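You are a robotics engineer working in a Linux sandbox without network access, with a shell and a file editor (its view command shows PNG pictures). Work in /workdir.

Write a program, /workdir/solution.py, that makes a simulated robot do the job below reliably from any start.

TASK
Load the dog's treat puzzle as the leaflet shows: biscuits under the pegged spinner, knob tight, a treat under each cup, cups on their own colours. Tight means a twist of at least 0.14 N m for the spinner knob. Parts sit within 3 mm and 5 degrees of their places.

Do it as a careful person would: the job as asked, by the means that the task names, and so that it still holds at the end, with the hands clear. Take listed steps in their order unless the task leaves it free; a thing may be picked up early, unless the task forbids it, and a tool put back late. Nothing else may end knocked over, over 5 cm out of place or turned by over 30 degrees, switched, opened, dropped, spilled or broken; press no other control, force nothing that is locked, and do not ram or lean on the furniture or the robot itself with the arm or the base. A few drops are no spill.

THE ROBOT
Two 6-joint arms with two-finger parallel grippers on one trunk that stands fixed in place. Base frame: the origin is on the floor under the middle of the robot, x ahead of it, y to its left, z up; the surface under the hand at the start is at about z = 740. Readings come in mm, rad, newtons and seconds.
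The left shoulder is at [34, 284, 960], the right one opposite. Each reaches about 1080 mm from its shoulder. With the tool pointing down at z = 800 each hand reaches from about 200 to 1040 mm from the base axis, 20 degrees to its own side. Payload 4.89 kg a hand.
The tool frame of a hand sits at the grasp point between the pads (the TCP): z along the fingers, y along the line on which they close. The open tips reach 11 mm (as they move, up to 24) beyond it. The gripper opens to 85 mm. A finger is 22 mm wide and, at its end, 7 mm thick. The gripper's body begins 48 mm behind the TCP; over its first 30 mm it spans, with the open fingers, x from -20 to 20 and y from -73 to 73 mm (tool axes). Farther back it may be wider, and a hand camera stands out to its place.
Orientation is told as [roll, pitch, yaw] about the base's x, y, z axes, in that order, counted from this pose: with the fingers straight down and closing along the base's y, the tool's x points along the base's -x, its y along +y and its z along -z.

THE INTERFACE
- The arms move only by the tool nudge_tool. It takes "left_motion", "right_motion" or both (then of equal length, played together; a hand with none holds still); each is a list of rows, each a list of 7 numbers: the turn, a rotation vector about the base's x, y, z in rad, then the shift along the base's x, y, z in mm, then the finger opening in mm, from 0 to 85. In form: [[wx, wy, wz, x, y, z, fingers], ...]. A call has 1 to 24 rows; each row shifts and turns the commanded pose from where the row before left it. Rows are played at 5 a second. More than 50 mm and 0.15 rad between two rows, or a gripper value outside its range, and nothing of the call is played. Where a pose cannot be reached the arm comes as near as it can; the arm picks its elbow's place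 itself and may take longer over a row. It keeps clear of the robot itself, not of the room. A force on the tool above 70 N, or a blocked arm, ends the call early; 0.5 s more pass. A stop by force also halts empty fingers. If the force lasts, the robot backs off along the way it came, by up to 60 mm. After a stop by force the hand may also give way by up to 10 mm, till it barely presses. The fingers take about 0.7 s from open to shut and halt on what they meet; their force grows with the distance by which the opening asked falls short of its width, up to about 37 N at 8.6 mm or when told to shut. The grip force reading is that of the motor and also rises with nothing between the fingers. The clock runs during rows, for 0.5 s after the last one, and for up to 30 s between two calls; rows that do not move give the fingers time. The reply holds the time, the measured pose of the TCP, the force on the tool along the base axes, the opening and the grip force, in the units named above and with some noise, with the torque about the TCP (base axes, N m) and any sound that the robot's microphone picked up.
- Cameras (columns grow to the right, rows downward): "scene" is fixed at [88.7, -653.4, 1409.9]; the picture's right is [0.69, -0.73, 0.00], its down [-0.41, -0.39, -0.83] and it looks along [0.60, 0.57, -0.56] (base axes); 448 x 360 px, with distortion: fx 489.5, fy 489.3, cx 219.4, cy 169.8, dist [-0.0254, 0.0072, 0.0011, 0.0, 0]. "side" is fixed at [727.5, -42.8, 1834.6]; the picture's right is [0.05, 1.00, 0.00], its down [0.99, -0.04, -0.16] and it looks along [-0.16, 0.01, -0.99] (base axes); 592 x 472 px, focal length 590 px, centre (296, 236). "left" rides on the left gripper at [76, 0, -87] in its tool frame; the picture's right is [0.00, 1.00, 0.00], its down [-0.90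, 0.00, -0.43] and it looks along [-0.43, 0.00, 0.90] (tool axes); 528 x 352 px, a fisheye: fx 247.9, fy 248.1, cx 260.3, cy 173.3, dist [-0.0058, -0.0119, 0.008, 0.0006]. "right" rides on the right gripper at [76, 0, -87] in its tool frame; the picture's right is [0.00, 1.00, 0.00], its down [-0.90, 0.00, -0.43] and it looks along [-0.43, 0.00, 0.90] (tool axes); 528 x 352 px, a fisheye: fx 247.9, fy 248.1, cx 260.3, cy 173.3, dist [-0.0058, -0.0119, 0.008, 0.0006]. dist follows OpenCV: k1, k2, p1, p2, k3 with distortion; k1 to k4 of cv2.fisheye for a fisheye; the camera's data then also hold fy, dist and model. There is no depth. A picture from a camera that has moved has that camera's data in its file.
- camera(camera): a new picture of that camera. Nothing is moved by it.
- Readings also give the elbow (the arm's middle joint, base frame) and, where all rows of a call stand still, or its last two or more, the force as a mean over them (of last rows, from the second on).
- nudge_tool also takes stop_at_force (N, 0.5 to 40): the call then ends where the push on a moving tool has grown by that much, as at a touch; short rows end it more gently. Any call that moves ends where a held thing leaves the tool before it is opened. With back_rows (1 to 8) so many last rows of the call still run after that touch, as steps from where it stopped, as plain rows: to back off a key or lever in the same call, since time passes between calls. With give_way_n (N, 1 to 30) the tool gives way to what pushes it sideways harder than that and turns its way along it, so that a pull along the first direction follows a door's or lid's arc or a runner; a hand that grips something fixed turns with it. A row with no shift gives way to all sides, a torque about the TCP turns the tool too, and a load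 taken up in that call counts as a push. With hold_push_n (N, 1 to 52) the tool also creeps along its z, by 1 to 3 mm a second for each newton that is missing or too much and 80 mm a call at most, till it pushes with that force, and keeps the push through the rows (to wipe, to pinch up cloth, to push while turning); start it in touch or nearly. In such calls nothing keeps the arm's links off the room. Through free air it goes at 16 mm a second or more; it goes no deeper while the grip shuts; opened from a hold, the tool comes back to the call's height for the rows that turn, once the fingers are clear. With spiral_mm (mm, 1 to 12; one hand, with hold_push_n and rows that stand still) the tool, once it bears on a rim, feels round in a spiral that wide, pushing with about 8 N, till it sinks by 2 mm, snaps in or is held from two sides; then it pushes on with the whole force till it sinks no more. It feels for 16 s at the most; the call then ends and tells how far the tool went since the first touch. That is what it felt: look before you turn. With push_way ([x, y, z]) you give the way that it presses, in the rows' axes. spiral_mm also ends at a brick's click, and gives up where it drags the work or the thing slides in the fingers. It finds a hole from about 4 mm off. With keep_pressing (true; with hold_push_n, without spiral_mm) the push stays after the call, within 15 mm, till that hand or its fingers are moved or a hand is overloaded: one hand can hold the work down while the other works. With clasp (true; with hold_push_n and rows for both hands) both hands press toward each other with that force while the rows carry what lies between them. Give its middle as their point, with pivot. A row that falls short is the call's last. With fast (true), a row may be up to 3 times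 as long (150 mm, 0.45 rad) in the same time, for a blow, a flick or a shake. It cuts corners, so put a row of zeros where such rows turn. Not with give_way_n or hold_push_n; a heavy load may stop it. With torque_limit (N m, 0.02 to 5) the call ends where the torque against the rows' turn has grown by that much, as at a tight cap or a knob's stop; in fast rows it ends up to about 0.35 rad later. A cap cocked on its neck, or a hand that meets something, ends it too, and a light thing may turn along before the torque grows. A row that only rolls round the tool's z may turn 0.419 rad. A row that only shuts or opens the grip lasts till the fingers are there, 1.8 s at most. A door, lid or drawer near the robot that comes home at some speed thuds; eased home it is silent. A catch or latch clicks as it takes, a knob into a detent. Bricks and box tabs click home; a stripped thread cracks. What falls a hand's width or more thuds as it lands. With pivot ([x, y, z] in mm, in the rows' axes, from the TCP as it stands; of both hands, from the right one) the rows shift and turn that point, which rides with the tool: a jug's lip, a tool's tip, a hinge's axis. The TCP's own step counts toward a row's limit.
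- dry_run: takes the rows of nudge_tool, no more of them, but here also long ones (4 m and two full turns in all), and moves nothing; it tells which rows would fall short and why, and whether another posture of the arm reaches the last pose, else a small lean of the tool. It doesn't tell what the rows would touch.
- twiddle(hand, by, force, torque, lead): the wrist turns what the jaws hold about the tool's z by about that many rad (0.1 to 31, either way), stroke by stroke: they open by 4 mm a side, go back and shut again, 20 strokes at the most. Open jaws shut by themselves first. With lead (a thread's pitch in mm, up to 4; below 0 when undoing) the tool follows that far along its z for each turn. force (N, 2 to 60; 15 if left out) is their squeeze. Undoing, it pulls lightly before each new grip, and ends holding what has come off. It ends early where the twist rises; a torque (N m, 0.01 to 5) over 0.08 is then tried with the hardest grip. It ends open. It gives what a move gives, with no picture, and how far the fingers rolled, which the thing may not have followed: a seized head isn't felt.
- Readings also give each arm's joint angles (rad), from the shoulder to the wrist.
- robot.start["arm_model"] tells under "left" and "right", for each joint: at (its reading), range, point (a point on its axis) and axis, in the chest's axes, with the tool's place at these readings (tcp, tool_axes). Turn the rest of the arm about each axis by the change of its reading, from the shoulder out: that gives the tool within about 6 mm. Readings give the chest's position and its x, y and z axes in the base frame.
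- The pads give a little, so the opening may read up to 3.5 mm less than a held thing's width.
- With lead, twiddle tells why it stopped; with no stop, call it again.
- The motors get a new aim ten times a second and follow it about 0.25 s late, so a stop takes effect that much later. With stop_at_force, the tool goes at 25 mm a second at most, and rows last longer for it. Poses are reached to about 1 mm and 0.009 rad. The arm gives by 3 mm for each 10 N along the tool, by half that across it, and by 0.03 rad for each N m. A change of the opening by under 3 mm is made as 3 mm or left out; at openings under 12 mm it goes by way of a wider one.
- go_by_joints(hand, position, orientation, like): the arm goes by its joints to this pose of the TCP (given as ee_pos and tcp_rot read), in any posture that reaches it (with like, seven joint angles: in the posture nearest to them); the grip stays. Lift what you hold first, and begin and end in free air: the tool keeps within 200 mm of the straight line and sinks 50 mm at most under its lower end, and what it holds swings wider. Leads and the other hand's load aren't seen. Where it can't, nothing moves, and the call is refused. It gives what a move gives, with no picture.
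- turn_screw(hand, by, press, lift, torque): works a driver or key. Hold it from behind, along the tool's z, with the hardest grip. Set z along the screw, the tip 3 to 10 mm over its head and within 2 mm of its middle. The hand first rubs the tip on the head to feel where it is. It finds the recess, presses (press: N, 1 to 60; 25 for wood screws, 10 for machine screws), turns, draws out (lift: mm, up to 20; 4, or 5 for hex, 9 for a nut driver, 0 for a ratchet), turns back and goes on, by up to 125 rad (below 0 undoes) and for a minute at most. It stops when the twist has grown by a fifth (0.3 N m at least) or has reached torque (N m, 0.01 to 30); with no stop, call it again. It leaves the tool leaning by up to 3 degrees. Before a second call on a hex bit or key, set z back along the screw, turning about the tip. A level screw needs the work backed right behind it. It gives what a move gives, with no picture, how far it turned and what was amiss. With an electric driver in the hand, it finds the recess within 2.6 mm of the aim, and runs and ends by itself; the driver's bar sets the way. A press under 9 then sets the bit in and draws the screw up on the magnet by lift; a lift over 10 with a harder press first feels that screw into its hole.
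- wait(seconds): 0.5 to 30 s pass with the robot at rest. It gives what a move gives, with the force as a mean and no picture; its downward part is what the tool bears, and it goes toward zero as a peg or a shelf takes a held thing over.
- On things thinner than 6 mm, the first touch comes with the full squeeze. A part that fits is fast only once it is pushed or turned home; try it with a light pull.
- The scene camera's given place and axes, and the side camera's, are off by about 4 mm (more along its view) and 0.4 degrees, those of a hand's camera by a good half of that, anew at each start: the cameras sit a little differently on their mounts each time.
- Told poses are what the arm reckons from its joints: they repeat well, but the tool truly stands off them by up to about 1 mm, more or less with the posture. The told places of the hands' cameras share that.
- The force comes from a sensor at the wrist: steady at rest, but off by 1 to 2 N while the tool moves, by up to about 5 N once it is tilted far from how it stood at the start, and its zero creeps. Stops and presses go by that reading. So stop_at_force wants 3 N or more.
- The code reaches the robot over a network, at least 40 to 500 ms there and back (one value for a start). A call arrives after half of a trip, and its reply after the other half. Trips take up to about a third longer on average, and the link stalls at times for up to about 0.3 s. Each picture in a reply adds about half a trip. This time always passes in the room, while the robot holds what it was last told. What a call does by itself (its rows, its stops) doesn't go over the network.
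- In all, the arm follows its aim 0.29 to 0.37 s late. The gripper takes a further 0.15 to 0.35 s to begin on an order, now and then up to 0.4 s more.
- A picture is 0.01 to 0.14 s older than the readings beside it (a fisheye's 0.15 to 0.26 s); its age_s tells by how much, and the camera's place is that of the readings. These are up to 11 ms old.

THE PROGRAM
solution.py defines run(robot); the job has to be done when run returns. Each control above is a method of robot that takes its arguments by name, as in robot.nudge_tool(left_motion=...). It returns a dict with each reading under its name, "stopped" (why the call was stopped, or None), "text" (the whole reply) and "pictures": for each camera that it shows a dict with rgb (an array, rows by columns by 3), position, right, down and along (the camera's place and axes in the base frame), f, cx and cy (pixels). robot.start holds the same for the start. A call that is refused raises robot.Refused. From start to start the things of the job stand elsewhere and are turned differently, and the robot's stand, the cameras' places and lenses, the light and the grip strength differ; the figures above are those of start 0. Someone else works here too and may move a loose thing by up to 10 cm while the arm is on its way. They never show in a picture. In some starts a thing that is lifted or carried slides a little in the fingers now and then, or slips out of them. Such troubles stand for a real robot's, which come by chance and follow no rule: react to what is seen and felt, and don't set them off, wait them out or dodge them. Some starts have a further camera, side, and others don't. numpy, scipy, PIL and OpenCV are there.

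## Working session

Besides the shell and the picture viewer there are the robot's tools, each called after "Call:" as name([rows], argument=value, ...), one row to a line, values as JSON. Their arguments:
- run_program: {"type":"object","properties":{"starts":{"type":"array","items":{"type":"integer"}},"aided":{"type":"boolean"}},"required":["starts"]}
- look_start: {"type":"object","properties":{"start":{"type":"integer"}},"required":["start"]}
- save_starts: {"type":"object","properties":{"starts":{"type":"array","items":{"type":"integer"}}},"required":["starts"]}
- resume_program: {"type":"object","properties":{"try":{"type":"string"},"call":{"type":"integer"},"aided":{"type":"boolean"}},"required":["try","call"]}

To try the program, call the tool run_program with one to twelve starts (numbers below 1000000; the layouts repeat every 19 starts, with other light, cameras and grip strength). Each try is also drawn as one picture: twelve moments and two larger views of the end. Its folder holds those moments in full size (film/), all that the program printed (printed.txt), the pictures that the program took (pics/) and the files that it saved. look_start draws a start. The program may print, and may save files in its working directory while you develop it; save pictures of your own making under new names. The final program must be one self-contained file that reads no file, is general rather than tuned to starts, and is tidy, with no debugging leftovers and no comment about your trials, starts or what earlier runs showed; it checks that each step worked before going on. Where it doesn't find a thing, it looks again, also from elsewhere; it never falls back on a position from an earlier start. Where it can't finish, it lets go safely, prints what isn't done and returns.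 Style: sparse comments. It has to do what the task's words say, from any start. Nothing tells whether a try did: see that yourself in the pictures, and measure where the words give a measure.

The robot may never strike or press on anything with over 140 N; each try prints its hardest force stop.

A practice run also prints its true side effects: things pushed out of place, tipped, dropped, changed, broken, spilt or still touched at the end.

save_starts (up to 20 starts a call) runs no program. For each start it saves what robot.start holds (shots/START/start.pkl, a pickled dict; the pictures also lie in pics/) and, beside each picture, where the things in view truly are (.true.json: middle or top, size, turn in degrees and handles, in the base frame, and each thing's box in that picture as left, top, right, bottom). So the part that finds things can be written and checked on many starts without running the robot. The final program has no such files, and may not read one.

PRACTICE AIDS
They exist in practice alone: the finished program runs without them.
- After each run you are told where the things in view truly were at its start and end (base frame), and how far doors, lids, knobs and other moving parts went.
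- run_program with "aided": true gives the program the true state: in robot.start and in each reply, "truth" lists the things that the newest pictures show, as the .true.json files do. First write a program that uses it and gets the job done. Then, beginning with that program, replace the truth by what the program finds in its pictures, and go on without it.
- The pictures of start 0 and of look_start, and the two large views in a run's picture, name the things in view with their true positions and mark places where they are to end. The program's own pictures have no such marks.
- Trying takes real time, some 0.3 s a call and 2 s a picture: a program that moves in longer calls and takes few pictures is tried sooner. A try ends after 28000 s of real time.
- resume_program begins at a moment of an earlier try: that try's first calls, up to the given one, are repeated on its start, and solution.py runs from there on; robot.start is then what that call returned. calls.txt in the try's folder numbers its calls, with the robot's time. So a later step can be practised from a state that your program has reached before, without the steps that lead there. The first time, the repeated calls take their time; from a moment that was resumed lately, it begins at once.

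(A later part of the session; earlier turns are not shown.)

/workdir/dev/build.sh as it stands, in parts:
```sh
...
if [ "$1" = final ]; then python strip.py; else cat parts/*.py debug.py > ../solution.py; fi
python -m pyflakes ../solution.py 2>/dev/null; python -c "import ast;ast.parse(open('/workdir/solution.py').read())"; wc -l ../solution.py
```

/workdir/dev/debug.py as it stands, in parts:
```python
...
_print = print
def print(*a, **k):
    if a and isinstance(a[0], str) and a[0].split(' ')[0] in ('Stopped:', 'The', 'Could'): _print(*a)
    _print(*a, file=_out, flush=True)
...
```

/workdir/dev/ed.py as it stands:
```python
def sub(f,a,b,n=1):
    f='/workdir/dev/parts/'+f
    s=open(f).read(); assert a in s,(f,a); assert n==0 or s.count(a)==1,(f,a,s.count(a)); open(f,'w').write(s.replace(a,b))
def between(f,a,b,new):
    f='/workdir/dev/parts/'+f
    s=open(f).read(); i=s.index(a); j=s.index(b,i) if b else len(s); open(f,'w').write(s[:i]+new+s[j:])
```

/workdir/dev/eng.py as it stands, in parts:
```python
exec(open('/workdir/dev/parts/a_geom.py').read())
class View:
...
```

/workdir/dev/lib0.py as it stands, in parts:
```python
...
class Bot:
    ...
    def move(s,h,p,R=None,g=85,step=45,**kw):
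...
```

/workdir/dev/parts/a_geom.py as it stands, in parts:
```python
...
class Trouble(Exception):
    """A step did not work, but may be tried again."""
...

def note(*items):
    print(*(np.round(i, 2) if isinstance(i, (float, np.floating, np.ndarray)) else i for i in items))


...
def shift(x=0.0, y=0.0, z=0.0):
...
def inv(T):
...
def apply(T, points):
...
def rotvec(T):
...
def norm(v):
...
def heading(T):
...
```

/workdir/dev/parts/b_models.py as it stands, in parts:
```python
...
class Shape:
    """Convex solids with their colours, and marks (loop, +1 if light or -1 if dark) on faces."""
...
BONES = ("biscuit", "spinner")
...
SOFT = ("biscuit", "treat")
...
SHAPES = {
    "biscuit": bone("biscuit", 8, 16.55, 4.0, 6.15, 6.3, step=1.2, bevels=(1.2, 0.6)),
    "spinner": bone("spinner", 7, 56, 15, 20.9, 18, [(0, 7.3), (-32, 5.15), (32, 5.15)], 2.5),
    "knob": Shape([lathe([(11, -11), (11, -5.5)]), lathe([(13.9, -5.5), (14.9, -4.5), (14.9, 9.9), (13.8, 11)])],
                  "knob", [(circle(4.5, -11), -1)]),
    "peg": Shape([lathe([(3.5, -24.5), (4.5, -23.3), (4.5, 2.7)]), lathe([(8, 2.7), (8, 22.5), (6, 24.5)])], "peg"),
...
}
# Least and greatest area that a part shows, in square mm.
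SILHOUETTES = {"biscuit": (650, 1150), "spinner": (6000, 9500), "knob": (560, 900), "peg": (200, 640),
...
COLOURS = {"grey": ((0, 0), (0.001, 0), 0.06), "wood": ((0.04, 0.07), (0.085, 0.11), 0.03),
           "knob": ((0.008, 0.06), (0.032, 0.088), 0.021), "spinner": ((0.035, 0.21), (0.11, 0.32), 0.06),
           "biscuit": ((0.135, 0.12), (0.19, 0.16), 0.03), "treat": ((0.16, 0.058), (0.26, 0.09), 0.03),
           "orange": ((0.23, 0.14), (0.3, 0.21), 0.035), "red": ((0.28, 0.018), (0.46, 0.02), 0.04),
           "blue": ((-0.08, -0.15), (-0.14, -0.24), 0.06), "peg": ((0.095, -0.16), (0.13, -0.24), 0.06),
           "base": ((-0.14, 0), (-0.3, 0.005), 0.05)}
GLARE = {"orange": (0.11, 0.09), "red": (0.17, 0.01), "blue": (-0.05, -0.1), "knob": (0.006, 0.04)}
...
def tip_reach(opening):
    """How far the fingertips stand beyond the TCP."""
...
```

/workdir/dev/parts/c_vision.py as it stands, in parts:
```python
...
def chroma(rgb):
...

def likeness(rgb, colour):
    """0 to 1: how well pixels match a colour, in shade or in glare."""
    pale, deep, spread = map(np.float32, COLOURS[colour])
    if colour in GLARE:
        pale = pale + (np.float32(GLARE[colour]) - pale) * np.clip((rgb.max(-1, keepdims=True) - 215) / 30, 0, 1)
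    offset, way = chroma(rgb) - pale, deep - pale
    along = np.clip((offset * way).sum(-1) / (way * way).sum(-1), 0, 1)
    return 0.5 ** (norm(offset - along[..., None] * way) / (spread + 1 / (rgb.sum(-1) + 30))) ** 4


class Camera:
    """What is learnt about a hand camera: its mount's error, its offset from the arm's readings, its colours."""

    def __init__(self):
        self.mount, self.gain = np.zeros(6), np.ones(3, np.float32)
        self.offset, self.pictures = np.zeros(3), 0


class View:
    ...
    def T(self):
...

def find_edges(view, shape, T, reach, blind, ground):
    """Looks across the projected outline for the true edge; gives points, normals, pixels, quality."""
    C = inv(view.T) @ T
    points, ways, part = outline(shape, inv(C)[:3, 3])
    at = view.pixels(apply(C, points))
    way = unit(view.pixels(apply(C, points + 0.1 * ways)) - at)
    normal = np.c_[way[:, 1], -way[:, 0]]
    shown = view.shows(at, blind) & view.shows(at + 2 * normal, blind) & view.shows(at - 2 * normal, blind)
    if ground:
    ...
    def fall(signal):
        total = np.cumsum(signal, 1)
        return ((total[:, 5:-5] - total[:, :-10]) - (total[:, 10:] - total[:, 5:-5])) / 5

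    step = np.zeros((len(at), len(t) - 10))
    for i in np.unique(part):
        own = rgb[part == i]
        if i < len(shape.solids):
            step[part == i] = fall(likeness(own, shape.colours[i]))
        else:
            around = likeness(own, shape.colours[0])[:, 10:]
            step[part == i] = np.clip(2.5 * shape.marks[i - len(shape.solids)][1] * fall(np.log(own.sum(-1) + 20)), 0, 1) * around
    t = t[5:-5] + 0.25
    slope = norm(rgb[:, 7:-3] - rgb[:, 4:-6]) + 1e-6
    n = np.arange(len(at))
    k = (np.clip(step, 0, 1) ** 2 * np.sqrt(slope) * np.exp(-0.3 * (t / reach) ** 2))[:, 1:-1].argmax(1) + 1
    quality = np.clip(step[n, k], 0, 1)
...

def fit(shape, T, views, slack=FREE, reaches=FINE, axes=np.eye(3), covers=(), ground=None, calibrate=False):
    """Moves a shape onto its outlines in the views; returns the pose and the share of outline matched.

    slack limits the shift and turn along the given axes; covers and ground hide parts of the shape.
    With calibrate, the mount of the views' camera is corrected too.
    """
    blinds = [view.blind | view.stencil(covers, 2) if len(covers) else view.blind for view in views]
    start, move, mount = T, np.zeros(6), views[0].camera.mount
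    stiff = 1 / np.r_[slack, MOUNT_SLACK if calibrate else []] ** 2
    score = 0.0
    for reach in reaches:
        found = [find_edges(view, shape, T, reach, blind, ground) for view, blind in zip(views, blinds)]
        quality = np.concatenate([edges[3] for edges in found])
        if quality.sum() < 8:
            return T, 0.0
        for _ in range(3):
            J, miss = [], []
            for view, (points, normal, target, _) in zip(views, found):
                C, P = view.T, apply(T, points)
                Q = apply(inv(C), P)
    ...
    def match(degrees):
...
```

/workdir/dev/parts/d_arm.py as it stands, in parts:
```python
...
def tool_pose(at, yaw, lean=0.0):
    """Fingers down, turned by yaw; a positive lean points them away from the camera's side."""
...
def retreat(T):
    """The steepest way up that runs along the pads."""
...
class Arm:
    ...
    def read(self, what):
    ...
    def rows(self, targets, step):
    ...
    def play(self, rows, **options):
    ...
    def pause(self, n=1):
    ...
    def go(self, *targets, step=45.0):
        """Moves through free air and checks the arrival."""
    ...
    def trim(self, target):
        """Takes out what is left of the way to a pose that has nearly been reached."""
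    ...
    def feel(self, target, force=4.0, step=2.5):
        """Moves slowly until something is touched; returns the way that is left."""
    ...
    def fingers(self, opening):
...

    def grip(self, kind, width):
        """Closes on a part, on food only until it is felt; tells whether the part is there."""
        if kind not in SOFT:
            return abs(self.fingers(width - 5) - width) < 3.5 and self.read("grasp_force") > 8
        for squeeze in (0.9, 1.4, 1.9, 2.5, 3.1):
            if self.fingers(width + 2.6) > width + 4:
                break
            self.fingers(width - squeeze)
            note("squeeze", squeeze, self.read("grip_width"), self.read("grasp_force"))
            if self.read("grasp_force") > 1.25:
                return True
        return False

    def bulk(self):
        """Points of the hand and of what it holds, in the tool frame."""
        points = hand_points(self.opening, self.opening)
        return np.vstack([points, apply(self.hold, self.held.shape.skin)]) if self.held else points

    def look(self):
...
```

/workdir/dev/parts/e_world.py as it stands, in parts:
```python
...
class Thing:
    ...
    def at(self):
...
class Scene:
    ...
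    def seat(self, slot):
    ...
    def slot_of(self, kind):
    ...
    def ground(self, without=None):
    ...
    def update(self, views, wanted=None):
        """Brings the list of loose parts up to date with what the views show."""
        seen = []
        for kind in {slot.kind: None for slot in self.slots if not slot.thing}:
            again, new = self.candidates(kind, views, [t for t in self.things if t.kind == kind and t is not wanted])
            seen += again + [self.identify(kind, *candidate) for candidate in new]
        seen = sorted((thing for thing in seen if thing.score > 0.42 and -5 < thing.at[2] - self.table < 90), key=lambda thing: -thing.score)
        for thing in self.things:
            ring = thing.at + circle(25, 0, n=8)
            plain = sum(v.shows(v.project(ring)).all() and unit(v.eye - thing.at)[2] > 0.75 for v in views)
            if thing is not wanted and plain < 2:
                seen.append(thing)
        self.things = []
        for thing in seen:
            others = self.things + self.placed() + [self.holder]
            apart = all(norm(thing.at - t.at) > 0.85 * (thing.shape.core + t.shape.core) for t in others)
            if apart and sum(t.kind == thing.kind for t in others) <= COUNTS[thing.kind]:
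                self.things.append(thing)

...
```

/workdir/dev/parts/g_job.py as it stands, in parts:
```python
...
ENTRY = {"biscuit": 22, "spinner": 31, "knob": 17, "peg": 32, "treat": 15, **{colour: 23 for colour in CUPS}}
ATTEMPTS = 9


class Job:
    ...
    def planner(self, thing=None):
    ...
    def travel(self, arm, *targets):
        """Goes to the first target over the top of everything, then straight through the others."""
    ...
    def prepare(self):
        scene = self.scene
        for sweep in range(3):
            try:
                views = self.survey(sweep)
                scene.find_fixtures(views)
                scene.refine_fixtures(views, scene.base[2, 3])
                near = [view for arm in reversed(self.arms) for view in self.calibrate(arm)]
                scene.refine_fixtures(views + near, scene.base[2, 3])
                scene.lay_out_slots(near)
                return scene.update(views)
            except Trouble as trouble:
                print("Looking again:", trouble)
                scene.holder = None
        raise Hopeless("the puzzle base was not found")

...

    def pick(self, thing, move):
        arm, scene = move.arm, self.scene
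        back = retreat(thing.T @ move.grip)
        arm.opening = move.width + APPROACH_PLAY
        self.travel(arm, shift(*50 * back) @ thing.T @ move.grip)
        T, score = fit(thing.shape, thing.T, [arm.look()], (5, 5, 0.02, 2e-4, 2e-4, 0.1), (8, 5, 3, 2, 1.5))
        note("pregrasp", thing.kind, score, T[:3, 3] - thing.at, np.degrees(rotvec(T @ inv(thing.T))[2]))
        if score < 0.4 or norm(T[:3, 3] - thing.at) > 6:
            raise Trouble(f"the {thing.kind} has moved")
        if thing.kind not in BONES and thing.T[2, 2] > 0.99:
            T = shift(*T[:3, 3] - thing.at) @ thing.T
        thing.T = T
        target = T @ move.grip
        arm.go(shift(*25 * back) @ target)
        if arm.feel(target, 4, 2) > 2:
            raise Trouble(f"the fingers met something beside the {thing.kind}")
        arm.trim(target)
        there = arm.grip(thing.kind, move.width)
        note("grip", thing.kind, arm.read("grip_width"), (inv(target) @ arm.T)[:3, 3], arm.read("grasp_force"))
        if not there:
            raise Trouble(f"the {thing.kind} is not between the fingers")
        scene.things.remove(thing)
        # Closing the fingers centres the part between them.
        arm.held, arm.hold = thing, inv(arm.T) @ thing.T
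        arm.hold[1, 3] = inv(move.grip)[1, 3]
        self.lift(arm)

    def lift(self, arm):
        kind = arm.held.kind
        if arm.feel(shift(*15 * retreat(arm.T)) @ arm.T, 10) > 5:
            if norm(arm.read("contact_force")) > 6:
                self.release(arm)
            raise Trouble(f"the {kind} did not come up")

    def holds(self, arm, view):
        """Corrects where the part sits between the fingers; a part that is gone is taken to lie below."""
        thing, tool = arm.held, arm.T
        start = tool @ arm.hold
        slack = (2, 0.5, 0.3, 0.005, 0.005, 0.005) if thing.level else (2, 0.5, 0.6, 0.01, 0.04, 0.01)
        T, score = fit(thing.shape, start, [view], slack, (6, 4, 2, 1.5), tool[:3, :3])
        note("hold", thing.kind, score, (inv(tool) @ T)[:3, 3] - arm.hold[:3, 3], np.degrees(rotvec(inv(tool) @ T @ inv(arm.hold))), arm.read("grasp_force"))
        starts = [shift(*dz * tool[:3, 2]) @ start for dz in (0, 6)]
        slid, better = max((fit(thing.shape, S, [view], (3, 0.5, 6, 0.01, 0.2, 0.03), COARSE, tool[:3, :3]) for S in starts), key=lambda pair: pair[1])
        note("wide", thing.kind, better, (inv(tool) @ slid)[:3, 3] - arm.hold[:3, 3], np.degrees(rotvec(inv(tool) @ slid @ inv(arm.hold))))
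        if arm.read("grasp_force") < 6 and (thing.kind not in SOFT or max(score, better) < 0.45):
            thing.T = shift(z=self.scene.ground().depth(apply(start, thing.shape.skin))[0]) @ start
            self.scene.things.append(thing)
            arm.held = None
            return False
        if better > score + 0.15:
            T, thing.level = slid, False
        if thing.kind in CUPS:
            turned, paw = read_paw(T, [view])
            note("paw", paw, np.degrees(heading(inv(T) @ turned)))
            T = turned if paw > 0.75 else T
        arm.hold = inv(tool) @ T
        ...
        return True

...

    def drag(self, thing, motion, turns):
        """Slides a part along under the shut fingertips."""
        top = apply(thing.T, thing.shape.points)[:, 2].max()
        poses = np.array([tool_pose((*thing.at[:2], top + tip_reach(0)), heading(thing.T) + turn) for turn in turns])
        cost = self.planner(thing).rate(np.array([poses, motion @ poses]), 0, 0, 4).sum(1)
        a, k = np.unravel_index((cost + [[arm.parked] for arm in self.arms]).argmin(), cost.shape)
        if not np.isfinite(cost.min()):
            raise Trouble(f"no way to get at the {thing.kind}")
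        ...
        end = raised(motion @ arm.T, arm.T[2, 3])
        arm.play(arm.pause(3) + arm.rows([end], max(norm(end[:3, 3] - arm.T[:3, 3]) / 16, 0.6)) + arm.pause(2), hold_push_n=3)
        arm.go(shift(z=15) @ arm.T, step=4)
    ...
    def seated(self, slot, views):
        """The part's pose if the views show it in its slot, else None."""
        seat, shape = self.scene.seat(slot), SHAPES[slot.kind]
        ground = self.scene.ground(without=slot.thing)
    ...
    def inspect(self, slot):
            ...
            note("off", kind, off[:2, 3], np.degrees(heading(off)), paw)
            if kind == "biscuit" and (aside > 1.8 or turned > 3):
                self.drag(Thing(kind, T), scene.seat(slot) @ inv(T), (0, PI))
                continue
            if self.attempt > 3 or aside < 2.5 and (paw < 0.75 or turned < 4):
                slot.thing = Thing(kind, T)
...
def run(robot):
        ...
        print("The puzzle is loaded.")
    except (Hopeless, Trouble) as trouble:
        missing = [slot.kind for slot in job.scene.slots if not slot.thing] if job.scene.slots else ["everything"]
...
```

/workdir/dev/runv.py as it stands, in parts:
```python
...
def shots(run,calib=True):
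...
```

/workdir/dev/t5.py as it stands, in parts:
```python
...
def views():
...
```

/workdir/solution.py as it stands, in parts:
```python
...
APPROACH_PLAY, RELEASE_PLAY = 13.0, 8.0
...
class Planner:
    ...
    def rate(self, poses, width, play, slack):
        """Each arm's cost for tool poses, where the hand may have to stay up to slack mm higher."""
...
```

```bash
cd /workdir/dev && python - <<'E'
from ed import *
sub('c_vision.py','''def likeness(rgb, colour):
    """0 to 1: how well pixels match a colour, in shade or in glare."""
    pale, deep, spread = map(np.float32, COLOURS[colour])
    if colour in GLARE:
        pale = pale + (np.float32(GLARE[colour]) - pale) * np.clip((rgb.max(-1, keepdims=True) - 215) / 30, 0, 1)
    offset, way = chroma(rgb) - pale, deep - pale
    along = np.clip((offset * way).sum(-1) / (way * way).sum(-1), 0, 1)
    return 0.5 ** (norm(offset - along[..., None] * way) / (spread + 1 / (rgb.sum(-1) + 30))) ** 4
''','''def likeness(rgb, colour, sample=None):
    """0 to 1: how well pixels match a colour in shade or glare, or a sample that is near that colour."""
    pale, deep, spread = map(np.float32, COLOURS[colour])

    def gap(rgb):
        least = pale + (np.float32(GLARE.get(colour, pale)) - pale) * np.clip((rgb.max(-1, keepdims=True) - 215) / 30, 0, 1)
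        offset, way = chroma(rgb) - least, deep - least
        return norm(offset - np.clip((offset * way).sum(-1) / (way * way).sum(-1), 0, 1)[..., None] * way)

    miss = gap(rgb)
    if sample is not None and gap(sample) < 2 * spread:
        miss = np.minimum(miss, norm(chroma(rgb) - chroma(sample)))
    return 0.5 ** (miss / (spread + 1 / (rgb.sum(-1) + 30))) ** 4
''')
sub('c_vision.py','def find_edges(view, shape, T, reach, blind, ground):','def find_edges(view, shape, T, reach, blind, ground, adapt):')
sub('c_vision.py','''            step[part == i] = fall(likeness(own, shape.colours[i]))''','''            step[part == i] = fall(likeness(own, shape.colours[i], np.median(own[:, :5], (0, 1)) if adapt else None))''')
sub('c_vision.py','covers=(), ground=None, calibrate=False):','covers=(), ground=None, adapt=False, calibrate=False):')
sub('c_vision.py','''    With calibrate, the mount''','''    With adapt, its colour is also taken from the views. With calibrate, the mount''')
sub('c_vision.py','reach, blind, ground) for view','reach, blind, ground, adapt) for view')
E
cat > t28.py <<'E'
from runv import *
import sys,re
for run in sys.argv[1:]:
    sc,out,cams=shots(run)
    lines=open(f'/workdir/runs/{run}/notes.txt').read().split('\n')
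    byi={s.i:s for s in out}; recent=[]
    res=[]
    for l in lines:
        m=re.match(r'  \[pic \d+ call (\d+)',l)
        if m: recent.append(byi[int(m.group(1))]); continue
        m=re.match(r'seated (\w+) ([\d.]+)',l)
        if m and m.group(1) not in('spinner',):
            kind=m.group(1); vs=[s.v for s in recent[-2:]]
            best=None
            for slot in sc.slots:
                if slot.kind!=kind: continue
                d=min(norm(np.cross(sc.seat(slot)[:3,3]-v.eye,v.T[:3,2])) for v in vs)
                r=[fit(SHAPES[kind],sc.seat(slot),vs,(3,3,3,.03,.03,.3),(8,5,3,2,1.5),ground=sc.ground(),adapt=a) for a in (False,True)]
                res.append(f"{kind[:3]} {r[0][1]:.2f}>{r[1][1]:.2f}" + (f"({norm(r[0][0][:3,3]-r[1][0][:3,3]):.1f})" if norm(r[0][0][:3,3]-r[1][0][:3,3])>.3 else ''))
    print(run,' '.join(res))
E
python t28.py 018_start24 018_start19 018_start20 018_start21 018_start22 018_start29 018_start34 018_start35
```

```text
018_start24 bis 0.98>0.98 bis 0.00>0.00 bis 0.98>0.98 bis 0.99>0.99 kno 0.42>0.48(0.3) kno 0.40>0.49
018_start19 bis 0.97>0.97 bis 0.00>0.00 bis 0.98>0.98 bis 0.00>0.00 bis 0.98>0.98 bis 0.00>0.00 bis 0.97>0.97 bis 0.94>0.94 bis 0.97>0.97 bis 0.97>0.97 kno 0.63>0.62 peg 0.68>0.68 tre 0.92>0.92 tre 0.00>0.00 tre 0.00>0.00 tre 0.95>0.95 tre 0.89>0.89 tre 0.00>0.00 tre 0.91>0.91 tre 0.85>0.85 tre 0.91>0.91 blu 0.88>0.88 ora 0.75>0.75 red 0.85>0.85 blu 0.79>0.79 ora 0.83>0.83 red 0.89>0.89 kno 0.60>0.63 peg 0.73>0.73
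018_start20 bis 0.93>0.93 bis 0.00>0.00 bis 0.99>0.99 bis 0.00>0.00 bis 0.97>0.98 bis 0.99>0.99 bis 0.98>0.98 bis 0.98>0.98 kno 0.67>0.68 peg 0.79>0.79 tre 0.92>0.92 tre 0.00>0.00 tre 0.00>0.00 tre 0.92>0.92 tre 0.88>0.88 tre 0.00>0.00 tre 0.94>0.94 tre 0.85>0.85 tre 0.86>0.86 blu 0.88>0.88 ora 0.91>0.91 red 0.95>0.95 blu 0.76>0.76 ora 0.79>0.79 red 0.73>0.73 kno 0.67>0.66 peg 0.78>0.78
018_start21 bis 0.97>0.97 bis 0.00>0.00 bis 0.98>0.98 bis 0.00>0.00 bis 0.95>0.95 bis 0.93>0.93 bis 0.97>0.97 bis 0.95>0.95 kno 0.64>0.68 peg 0.73>0.73 tre 0.93>0.93 tre 0.13>0.13 tre 0.00>0.00 tre 0.92>0.92 tre 0.88>0.88 tre 0.00>0.00 tre 0.00>0.00 tre 0.74>0.74 tre 0.89>0.89 blu 0.82>0.82 ora 0.88>0.88 red 0.88>0.88 blu 0.56>0.59 ora 0.79>0.80 red 0.86>0.86 kno 0.63>0.69 peg 0.69>0.69
018_start22 bis 0.98>0.98 bis 0.00>0.00 bis 0.98>0.98 bis 0.98>0.98 bis 0.98>0.98 bis 0.97>0.97 kno 0.80>0.81 peg 0.79>0.79 tre 0.89>0.89 tre 0.00>0.00 tre 0.00>0.00 tre 0.93>0.93 tre 0.90>0.90 tre 0.00>0.00 tre 0.93>0.93 tre 0.82>0.82 tre 0.87>0.87 blu 0.00>0.00(2.3) blu 0.85>0.85 ora 0.87>0.87 red 0.84>0.85 blu 0.90>0.90 ora 0.81>0.80 red 0.83>0.86 kno 0.84>0.84 peg 0.68>0.71
018_start29 bis 0.97>0.97 bis 0.00>0.00 bis 0.96>0.96 bis 0.00>0.00 bis 0.97>0.97 bis 0.99>0.99 kno 0.72>0.73 peg 0.78>0.78 tre 0.94>0.94 tre 0.00>0.00 tre 0.00>0.00 tre 0.93>0.93 tre 0.88>0.88 tre 0.00>0.00 tre 0.89>0.89 tre 0.88>0.88 tre 0.89>0.89 blu 0.88>0.88 ora 0.74>0.74 red 0.84>0.85 blu 0.81>0.81 ora 0.83>0.83 red 0.86>0.86 kno 0.86>0.86 peg 0.79>0.79
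018_start34 bis 0.98>0.98 bis 0.00>0.00 bis 0.98>0.99 bis 0.00>0.00 bis 0.97>0.97 bis 0.98>0.98 kno 0.08>0.08 kno 0.75>0.77 peg 0.77>0.77 tre 0.95>0.95 tre 0.00>0.00 tre 0.00>0.00 tre 0.93>0.93 tre 0.76>0.76 tre 0.00>0.00 tre 0.91>0.91 tre 0.81>0.82 tre 0.93>0.93 blu 0.86>0.86 ora 0.95>0.95 red 0.89>0.90 blu 0.78>0.78 ora 0.83>0.83 red 0.76>0.76 kno 0.79>0.79 peg 0.75>0.75
018_start35 bis 0.97>0.97 bis 0.00>0.00 bis 0.98>0.98 bis 0.98>0.98 kno 0.67>0.70 peg 0.73>0.73 tre 0.93>0.93 tre 0.00>0.00 tre 0.00>0.00 tre 0.86>0.86 tre 0.89>0.90 tre 0.00>0.00 tre 0.90>0.89 tre 0.79>0.78 tre 0.88>0.88 blu 0.82>0.83 ora 0.80>0.80 red 0.80>0.80 blu 0.78>0.78 ora 0.85>0.85 red 0.80>0.80 kno 0.62>0.71 peg 0.72>0.72
```

```bash
cd /workdir/dev && python - <<'E'
from ed import *
between('c_vision.py','def likeness(','class Camera','''def likeness(rgb, colour):
    """0 to 1: how well pixels match a colour, in shade or in glare."""
    pale, deep, spread = map(np.float32, COLOURS[colour])
    if colour in GLARE:
        pale = pale + (np.float32(GLARE[colour]) - pale) * np.clip((rgb.max(-1, keepdims=True) - 215) / 30, 0, 1)
    offset, way = chroma(rgb) - pale, deep - pale
    along = np.clip((offset * way).sum(-1) / (way * way).sum(-1), 0, 1)
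    return 0.5 ** (norm(offset - along[..., None] * way) / (spread + 1 / (rgb.sum(-1) + 30))) ** 4


''')
sub('c_vision.py','blind, ground, adapt):','blind, ground):')
sub('c_vision.py',', np.median(own[:, :5], (0, 1)) if adapt else None','')
sub('c_vision.py',' adapt=False,','')
sub('c_vision.py','With adapt, its colour is also taken from the views. ','')
sub('c_vision.py','ground, adapt) for view','ground) for view')
E
cat > t28.py <<'E'
from runv import *
import sys,re
K=SHAPES['knob']; VAR=[COLOURS['knob'],((0.008,0.06),(0.05,0.1),0.03),((0.008,0.05),(0.06,0.11),0.035),((0.008,0.05),(0.06,0.11),0.045)]
for i,v in enumerate(VAR): COLOURS[f'k{i}']=v; GLARE[f'k{i}']=GLARE['knob']
for run in sys.argv[1:]:
    sc,out,cams=shots(run)
    lines=open(f'/workdir/runs/{run}/notes.txt').read().split('\n')
    byi={s.i:s for s in out}; recent=[]
    res=[]
    for l in lines:
        m=re.match(r'  \[pic \d+ call (\d+)',l)
        if m: recent.append(byi[int(m.group(1))]); continue
        m=re.match(r'seated (\w+) ([\d.]+)',l)
        if m and m.group(1) in('knob','spinner'):
            vs=[s.v for s in recent[-2:]]; slot=sc.slot_of('knob')
            r=[fit(Shape(K.solids,f'k{i}',K.marks),sc.seat(slot),vs,(3,3,3,.03,.03,.3),(8,5,3,2,1.5),ground=sc.ground()) for i in range(len(VAR))]
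            if m.group(1)=='knob' or not res: res.append(m.group(1)[:2]+' '+' '.join(f"{q:.2f}" for T,q in r)+str((inv(sc.seat(slot))@r[2][0])[:3,3].round(1)))
    print(run,' | '.join(res))
E
python t28.py 018_start24 018_start19 018_start20 018_start21 018_start22 018_start25 018_start29 018_start34 018_start35 018_start37
```

```text
018_start24 sp 0.07 0.08 0.09 0.10[0.5 5.9 0.8] | kn 0.42 0.59 0.63 0.73[-0.9  0.1 -0.8] | kn 0.40 0.63 0.66 0.72[-0.9  0.1 -0.1]
018_start19 sp 0.00 0.00 0.00 0.00[0.3 1.1 2.7] | kn 0.63 0.68 0.72 0.75[-0.2  0.1 -0.3] | kn 0.60 0.76 0.80 0.80[-0.  -0.1  0.5]
018_start20 sp 0.07 0.07 0.07 0.07[ 0.1  2.  -0.5] | kn 0.67 0.72 0.76 0.76[-0.4  0.1 -0.2] | kn 0.67 0.78 0.78 0.79[-0.6  0.5 -0.5]
018_start21 sp 0.00 0.00 0.00 0.00[-0.7 -2.4  0.1] | kn 0.64 0.77 0.80 0.79[-0.1 -0.4 -0.3] | kn 0.63 0.66 0.70 0.70[-0.3 -0.4 -0.1]
018_start22 sp 0.07 0.07 0.07 0.07[1.8 5.5 0.3] | kn 0.80 0.85 0.86 0.86[-0.3  0.9 -0.5] | kn 0.84 0.86 0.90 0.90[ 0.2  1.4 -0. ]
018_start25 sp 0.08 0.09 0.09 0.09[1.8 6.  1. ] | kn 0.69 0.78 0.79 0.79[-0.2 -0.3 -0.3] | kn 0.73 0.77 0.82 0.83[-0.3 -0.3 -0.5]
018_start29 sp 0.08 0.09 0.10 0.10[ 1.4  5.3 -0.2] | kn 0.72 0.78 0.80 0.82[ 0.2 -0.9  0.3] | kn 0.86 0.90 0.93 0.93[ 0.4 -0.5  0.2]
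018_start34 sp 0.07 0.08 0.09 0.09[ 1.4  5.1 -0.4] | kn 0.08 0.08 0.09 0.09[2.2 5.4 0.5] | kn 0.75 0.82 0.82 0.82[-0.3 -0.6  0.3] | kn 0.79 0.88 0.90 0.91[ 0.3 -0.7 -0.1]
018_start35 sp 0.07 0.09 0.09 0.09[0.6 5.8 0.9] | kn 0.67 0.78 0.81 0.82[ 0.2 -0.3  0.1] | kn 0.62 0.78 0.85 0.87[ 0.2 -0.2  0.2]
018_start37 sp 0.07 0.08 0.08 0.08[ 0.6  5.1 -0.1] | kn 0.52 0.69 0.72 0.73[ 0.3 -0.9  0.9] | kn 0.71 0.80 0.83 0.85[ 0.4 -0.7  0.1]
```

```bash
cd /workdir/dev && python - <<'E'
from ed import *
# knob colour
sub('b_models.py','''# Least and greatest area''','''# Against the spinner the knob cannot be mistaken for wood, so its colour may range more widely.
FITTED = {**SHAPES, "knob": Shape(SHAPES["knob"].solids, "cream", SHAPES["knob"].marks)}
# Least and greatest area''')
sub('b_models.py','''           "base": ((-0.14, 0), (-0.3, 0.005), 0.05)}''','''           "base": ((-0.14, 0), (-0.3, 0.005), 0.05), "cream": ((0.006, 0.045), (0.06, 0.11), 0.045)}''')
sub('g_job.py','seat, shape = self.scene.seat(slot), SHAPES[slot.kind]','seat, shape = self.scene.seat(slot), FITTED[slot.kind]')
# grip
between('d_arm.py','    def grip(','    def bulk','''    def grip(self, width, squeeze):
        """Closes to squeeze mm under a part's width, with the shortest run-up; tells whether the width is right."""
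        self.fingers(width - squeeze + 3.4)
        return abs(self.fingers(width - squeeze) - width) < 3.5

''')
between('g_job.py','    def pick(','    def lift(','''    def reach_for(self, thing, move):
        """Takes a last look at a part from above it and puts the open fingers around it."""
        arm, back = move.arm, retreat(thing.T @ move.grip)
        arm.opening = move.width + APPROACH_PLAY
        self.travel(arm, shift(*50 * back) @ thing.T @ move.grip)
        T, score = fit(thing.shape, thing.T, [arm.look()], (5, 5, 0.02, 2e-4, 2e-4, 0.1), (8, 5, 3, 2, 1.5))
        note("pregrasp", thing.kind, score, T[:3, 3] - thing.at, np.degrees(rotvec(T @ inv(thing.T))[2]))
        if score < 0.4 or norm(T[:3, 3] - thing.at) > 6:
            raise Trouble(f"the {thing.kind} has moved")
        if thing.kind not in BONES and thing.T[2, 2] > 0.99:
            T = shift(*T[:3, 3] - thing.at) @ thing.T
        thing.T = T
        target = T @ move.grip
        arm.go(shift(*25 * back) @ target)
        if arm.feel(target, 4, 2) > 2:
            raise Trouble(f"the fingers met something beside the {thing.kind}")
        arm.trim(target)

    def pick(self, thing, move):
        """Takes a part up; food is gripped as lightly as will lift it."""
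        arm, soft = move.arm, thing.kind in SOFT
        for squeeze in SQUEEZES.get(thing.kind, (5.0,)):
            self.reach_for(thing, move)
            there = arm.grip(move.width, squeeze)
            note("grip", thing.kind, squeeze, arm.read("grip_width"), (inv(thing.T @ move.grip) @ arm.T)[:3, 3], arm.read("grasp_force"))
            if not there or not soft and arm.read("grasp_force") < 8:
                raise Trouble(f"the {thing.kind} is not between the fingers")
            self.scene.things.remove(thing)
            # Closing the fingers centres the part between them.
            arm.held, arm.hold = thing, inv(arm.T) @ thing.T
            arm.hold[1, 3] = inv(move.grip)[1, 3]
            self.lift(arm)
            if not soft or self.came_along(arm):
                return
            arm.held = None
            self.scene.things.append(thing)
        raise Trouble(f"the {thing.kind} stays behind")

    def came_along(self, arm):
        thing, view = arm.held, arm.look()
        left, taken = (fit(thing.shape, T, [view], (1, 1, 1, 0.02, 0.02, 0.02), (4, 2, 1.5))[1] for T in (thing.T, arm.T @ arm.hold))
        note("along", thing.kind, left, taken, arm.read("grasp_force"))
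        return left < max(taken, 0.4)

''')
sub('g_job.py','if arm.feel(shift(*15 * retreat(arm.T)) @ arm.T, 10) > 5:','if arm.feel(shift(*22 * retreat(arm.T)) @ arm.T, 10) > 10:')
sub('g_job.py','''ATTEMPTS = 9
''','''# How far the fingers close under the width of food, from the first try to the last.
SQUEEZES = {"biscuit": (0.6, 0.9, 1.3, 1.8, 2.4, 3.0), "treat": (0.8, 1.0, 1.4, 1.9, 2.4, 3.0)}
ATTEMPTS = 9
''')
sub('g_job.py','''        if arm.read("grasp_force") < 6 and (thing.kind not in SOFT or max(score, better) < 0.45):''','''        in_sight = score > 0.45 or better > 0.45 and norm(slid[:3, 3] - start[:3, 3]) < 14
        if arm.read("grasp_force") < 6 and not (thing.kind in SOFT and in_sight):''')
# drag
between('g_job.py','    def drag(','        a, k = np','''    def drag(self, thing, motion, turns):
        """Slides a part along under the shut fingertips; far out, under their edge."""
        top = (*thing.at[:2], apply(thing.T, thing.shape.points)[:, 2].max())
        poses = np.array([tool_pose(top, heading(thing.T) + turn, lean) @ shift(-11 * (lean > 0), 0, -tip_reach(0))
                          for turn in turns for lean in (0, 0.3, 0.55)])
        cost = self.planner(thing).rate(np.array([poses, motion @ poses]), 0, 0, 4).sum(1) + 40 * (1 + poses[:, 2, 2])
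''')
sub('g_job.py','''        arm.play(arm.pause(3) + arm.rows([end], max(norm(end[:3, 3] - arm.T[:3, 3]) / 16, 0.6)) + arm.pause(2), hold_push_n=3)''','''        rows = arm.rows([end], max(norm(end[:3, 3] - arm.T[:3, 3]) / 16, 0.6))
        arm.play(arm.pause(3) + rows + arm.pause(2), hold_push_n=3, push_way=[0, 0, -1])''')
sub('g_job.py','''            if kind == "biscuit" and (aside > 1.8 or turned > 3):''','''            leeway = min(1 + 0.1 * nudges + 0.25 * self.attempt, 1.45)
            if kind == "biscuit" and self.attempt < 4 and (aside > 1.8 * leeway or turned > 3 * leeway):''')
sub('g_job.py','''            if self.attempt > 3 or aside < 2.5 and''','''            if self.attempt > 3 or aside < 2.65 and''')
# ranking and mishaps
sub('e_world.py','''        seen = sorted((thing for thing in seen if thing.score > 0.42 and -5 < thing.at[2] - self.table < 90), key=lambda thing: -thing.score)''','''        seen = [thing for thing in seen if thing.score > 0.42 and -5 < thing.at[2] - self.table < 90]
        seen.sort(key=lambda thing: -thing.score - thing.shape.core / 100)''')
sub('a_geom.py','''def note(''','''# A degenerate picture or plan counts as a failed step, too.
MISHAPS = (Trouble, ArithmeticError, LookupError, ValueError, cv2.error)


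def note(''')
sub('g_job.py','except Trouble as trouble:','except MISHAPS as trouble:',0)
sub('g_job.py','except (Hopeless, Trouble) as trouble:','except (Hopeless, *MISHAPS) as trouble:')
E
cat > strip.py <<'E'
import re,glob
s=''.join(open(f).read() for f in sorted(glob.glob('/workdir/dev/parts/*.py')))
s=re.sub(r'def note\(\*items\):\n.*\n\n\n','',s)
s=''.join(l for l in s.splitlines(True) if not l.strip().startswith('note('))
assert 'note(' not in s
s=re.sub(r'\n*(\n# -{60,} .*\n)',r'\n\n\1',s)
open('/workdir/solution.py','w').write(s.rstrip()+'\n')
E
sed -i 's/^def print(\*a, \*\*k):/def print(*a, **k):\n    if a and a[0] == "Trying again:" and not isinstance(a[1], Trouble): _print("BUG", _traceback.format_exc())/' debug.py
./build.sh final; python -m pyflakes ../solution.py; ./build.sh
```

```text
1505 ../solution.py
1563 ../solution.py
python3.13: No module named pyflakes
```

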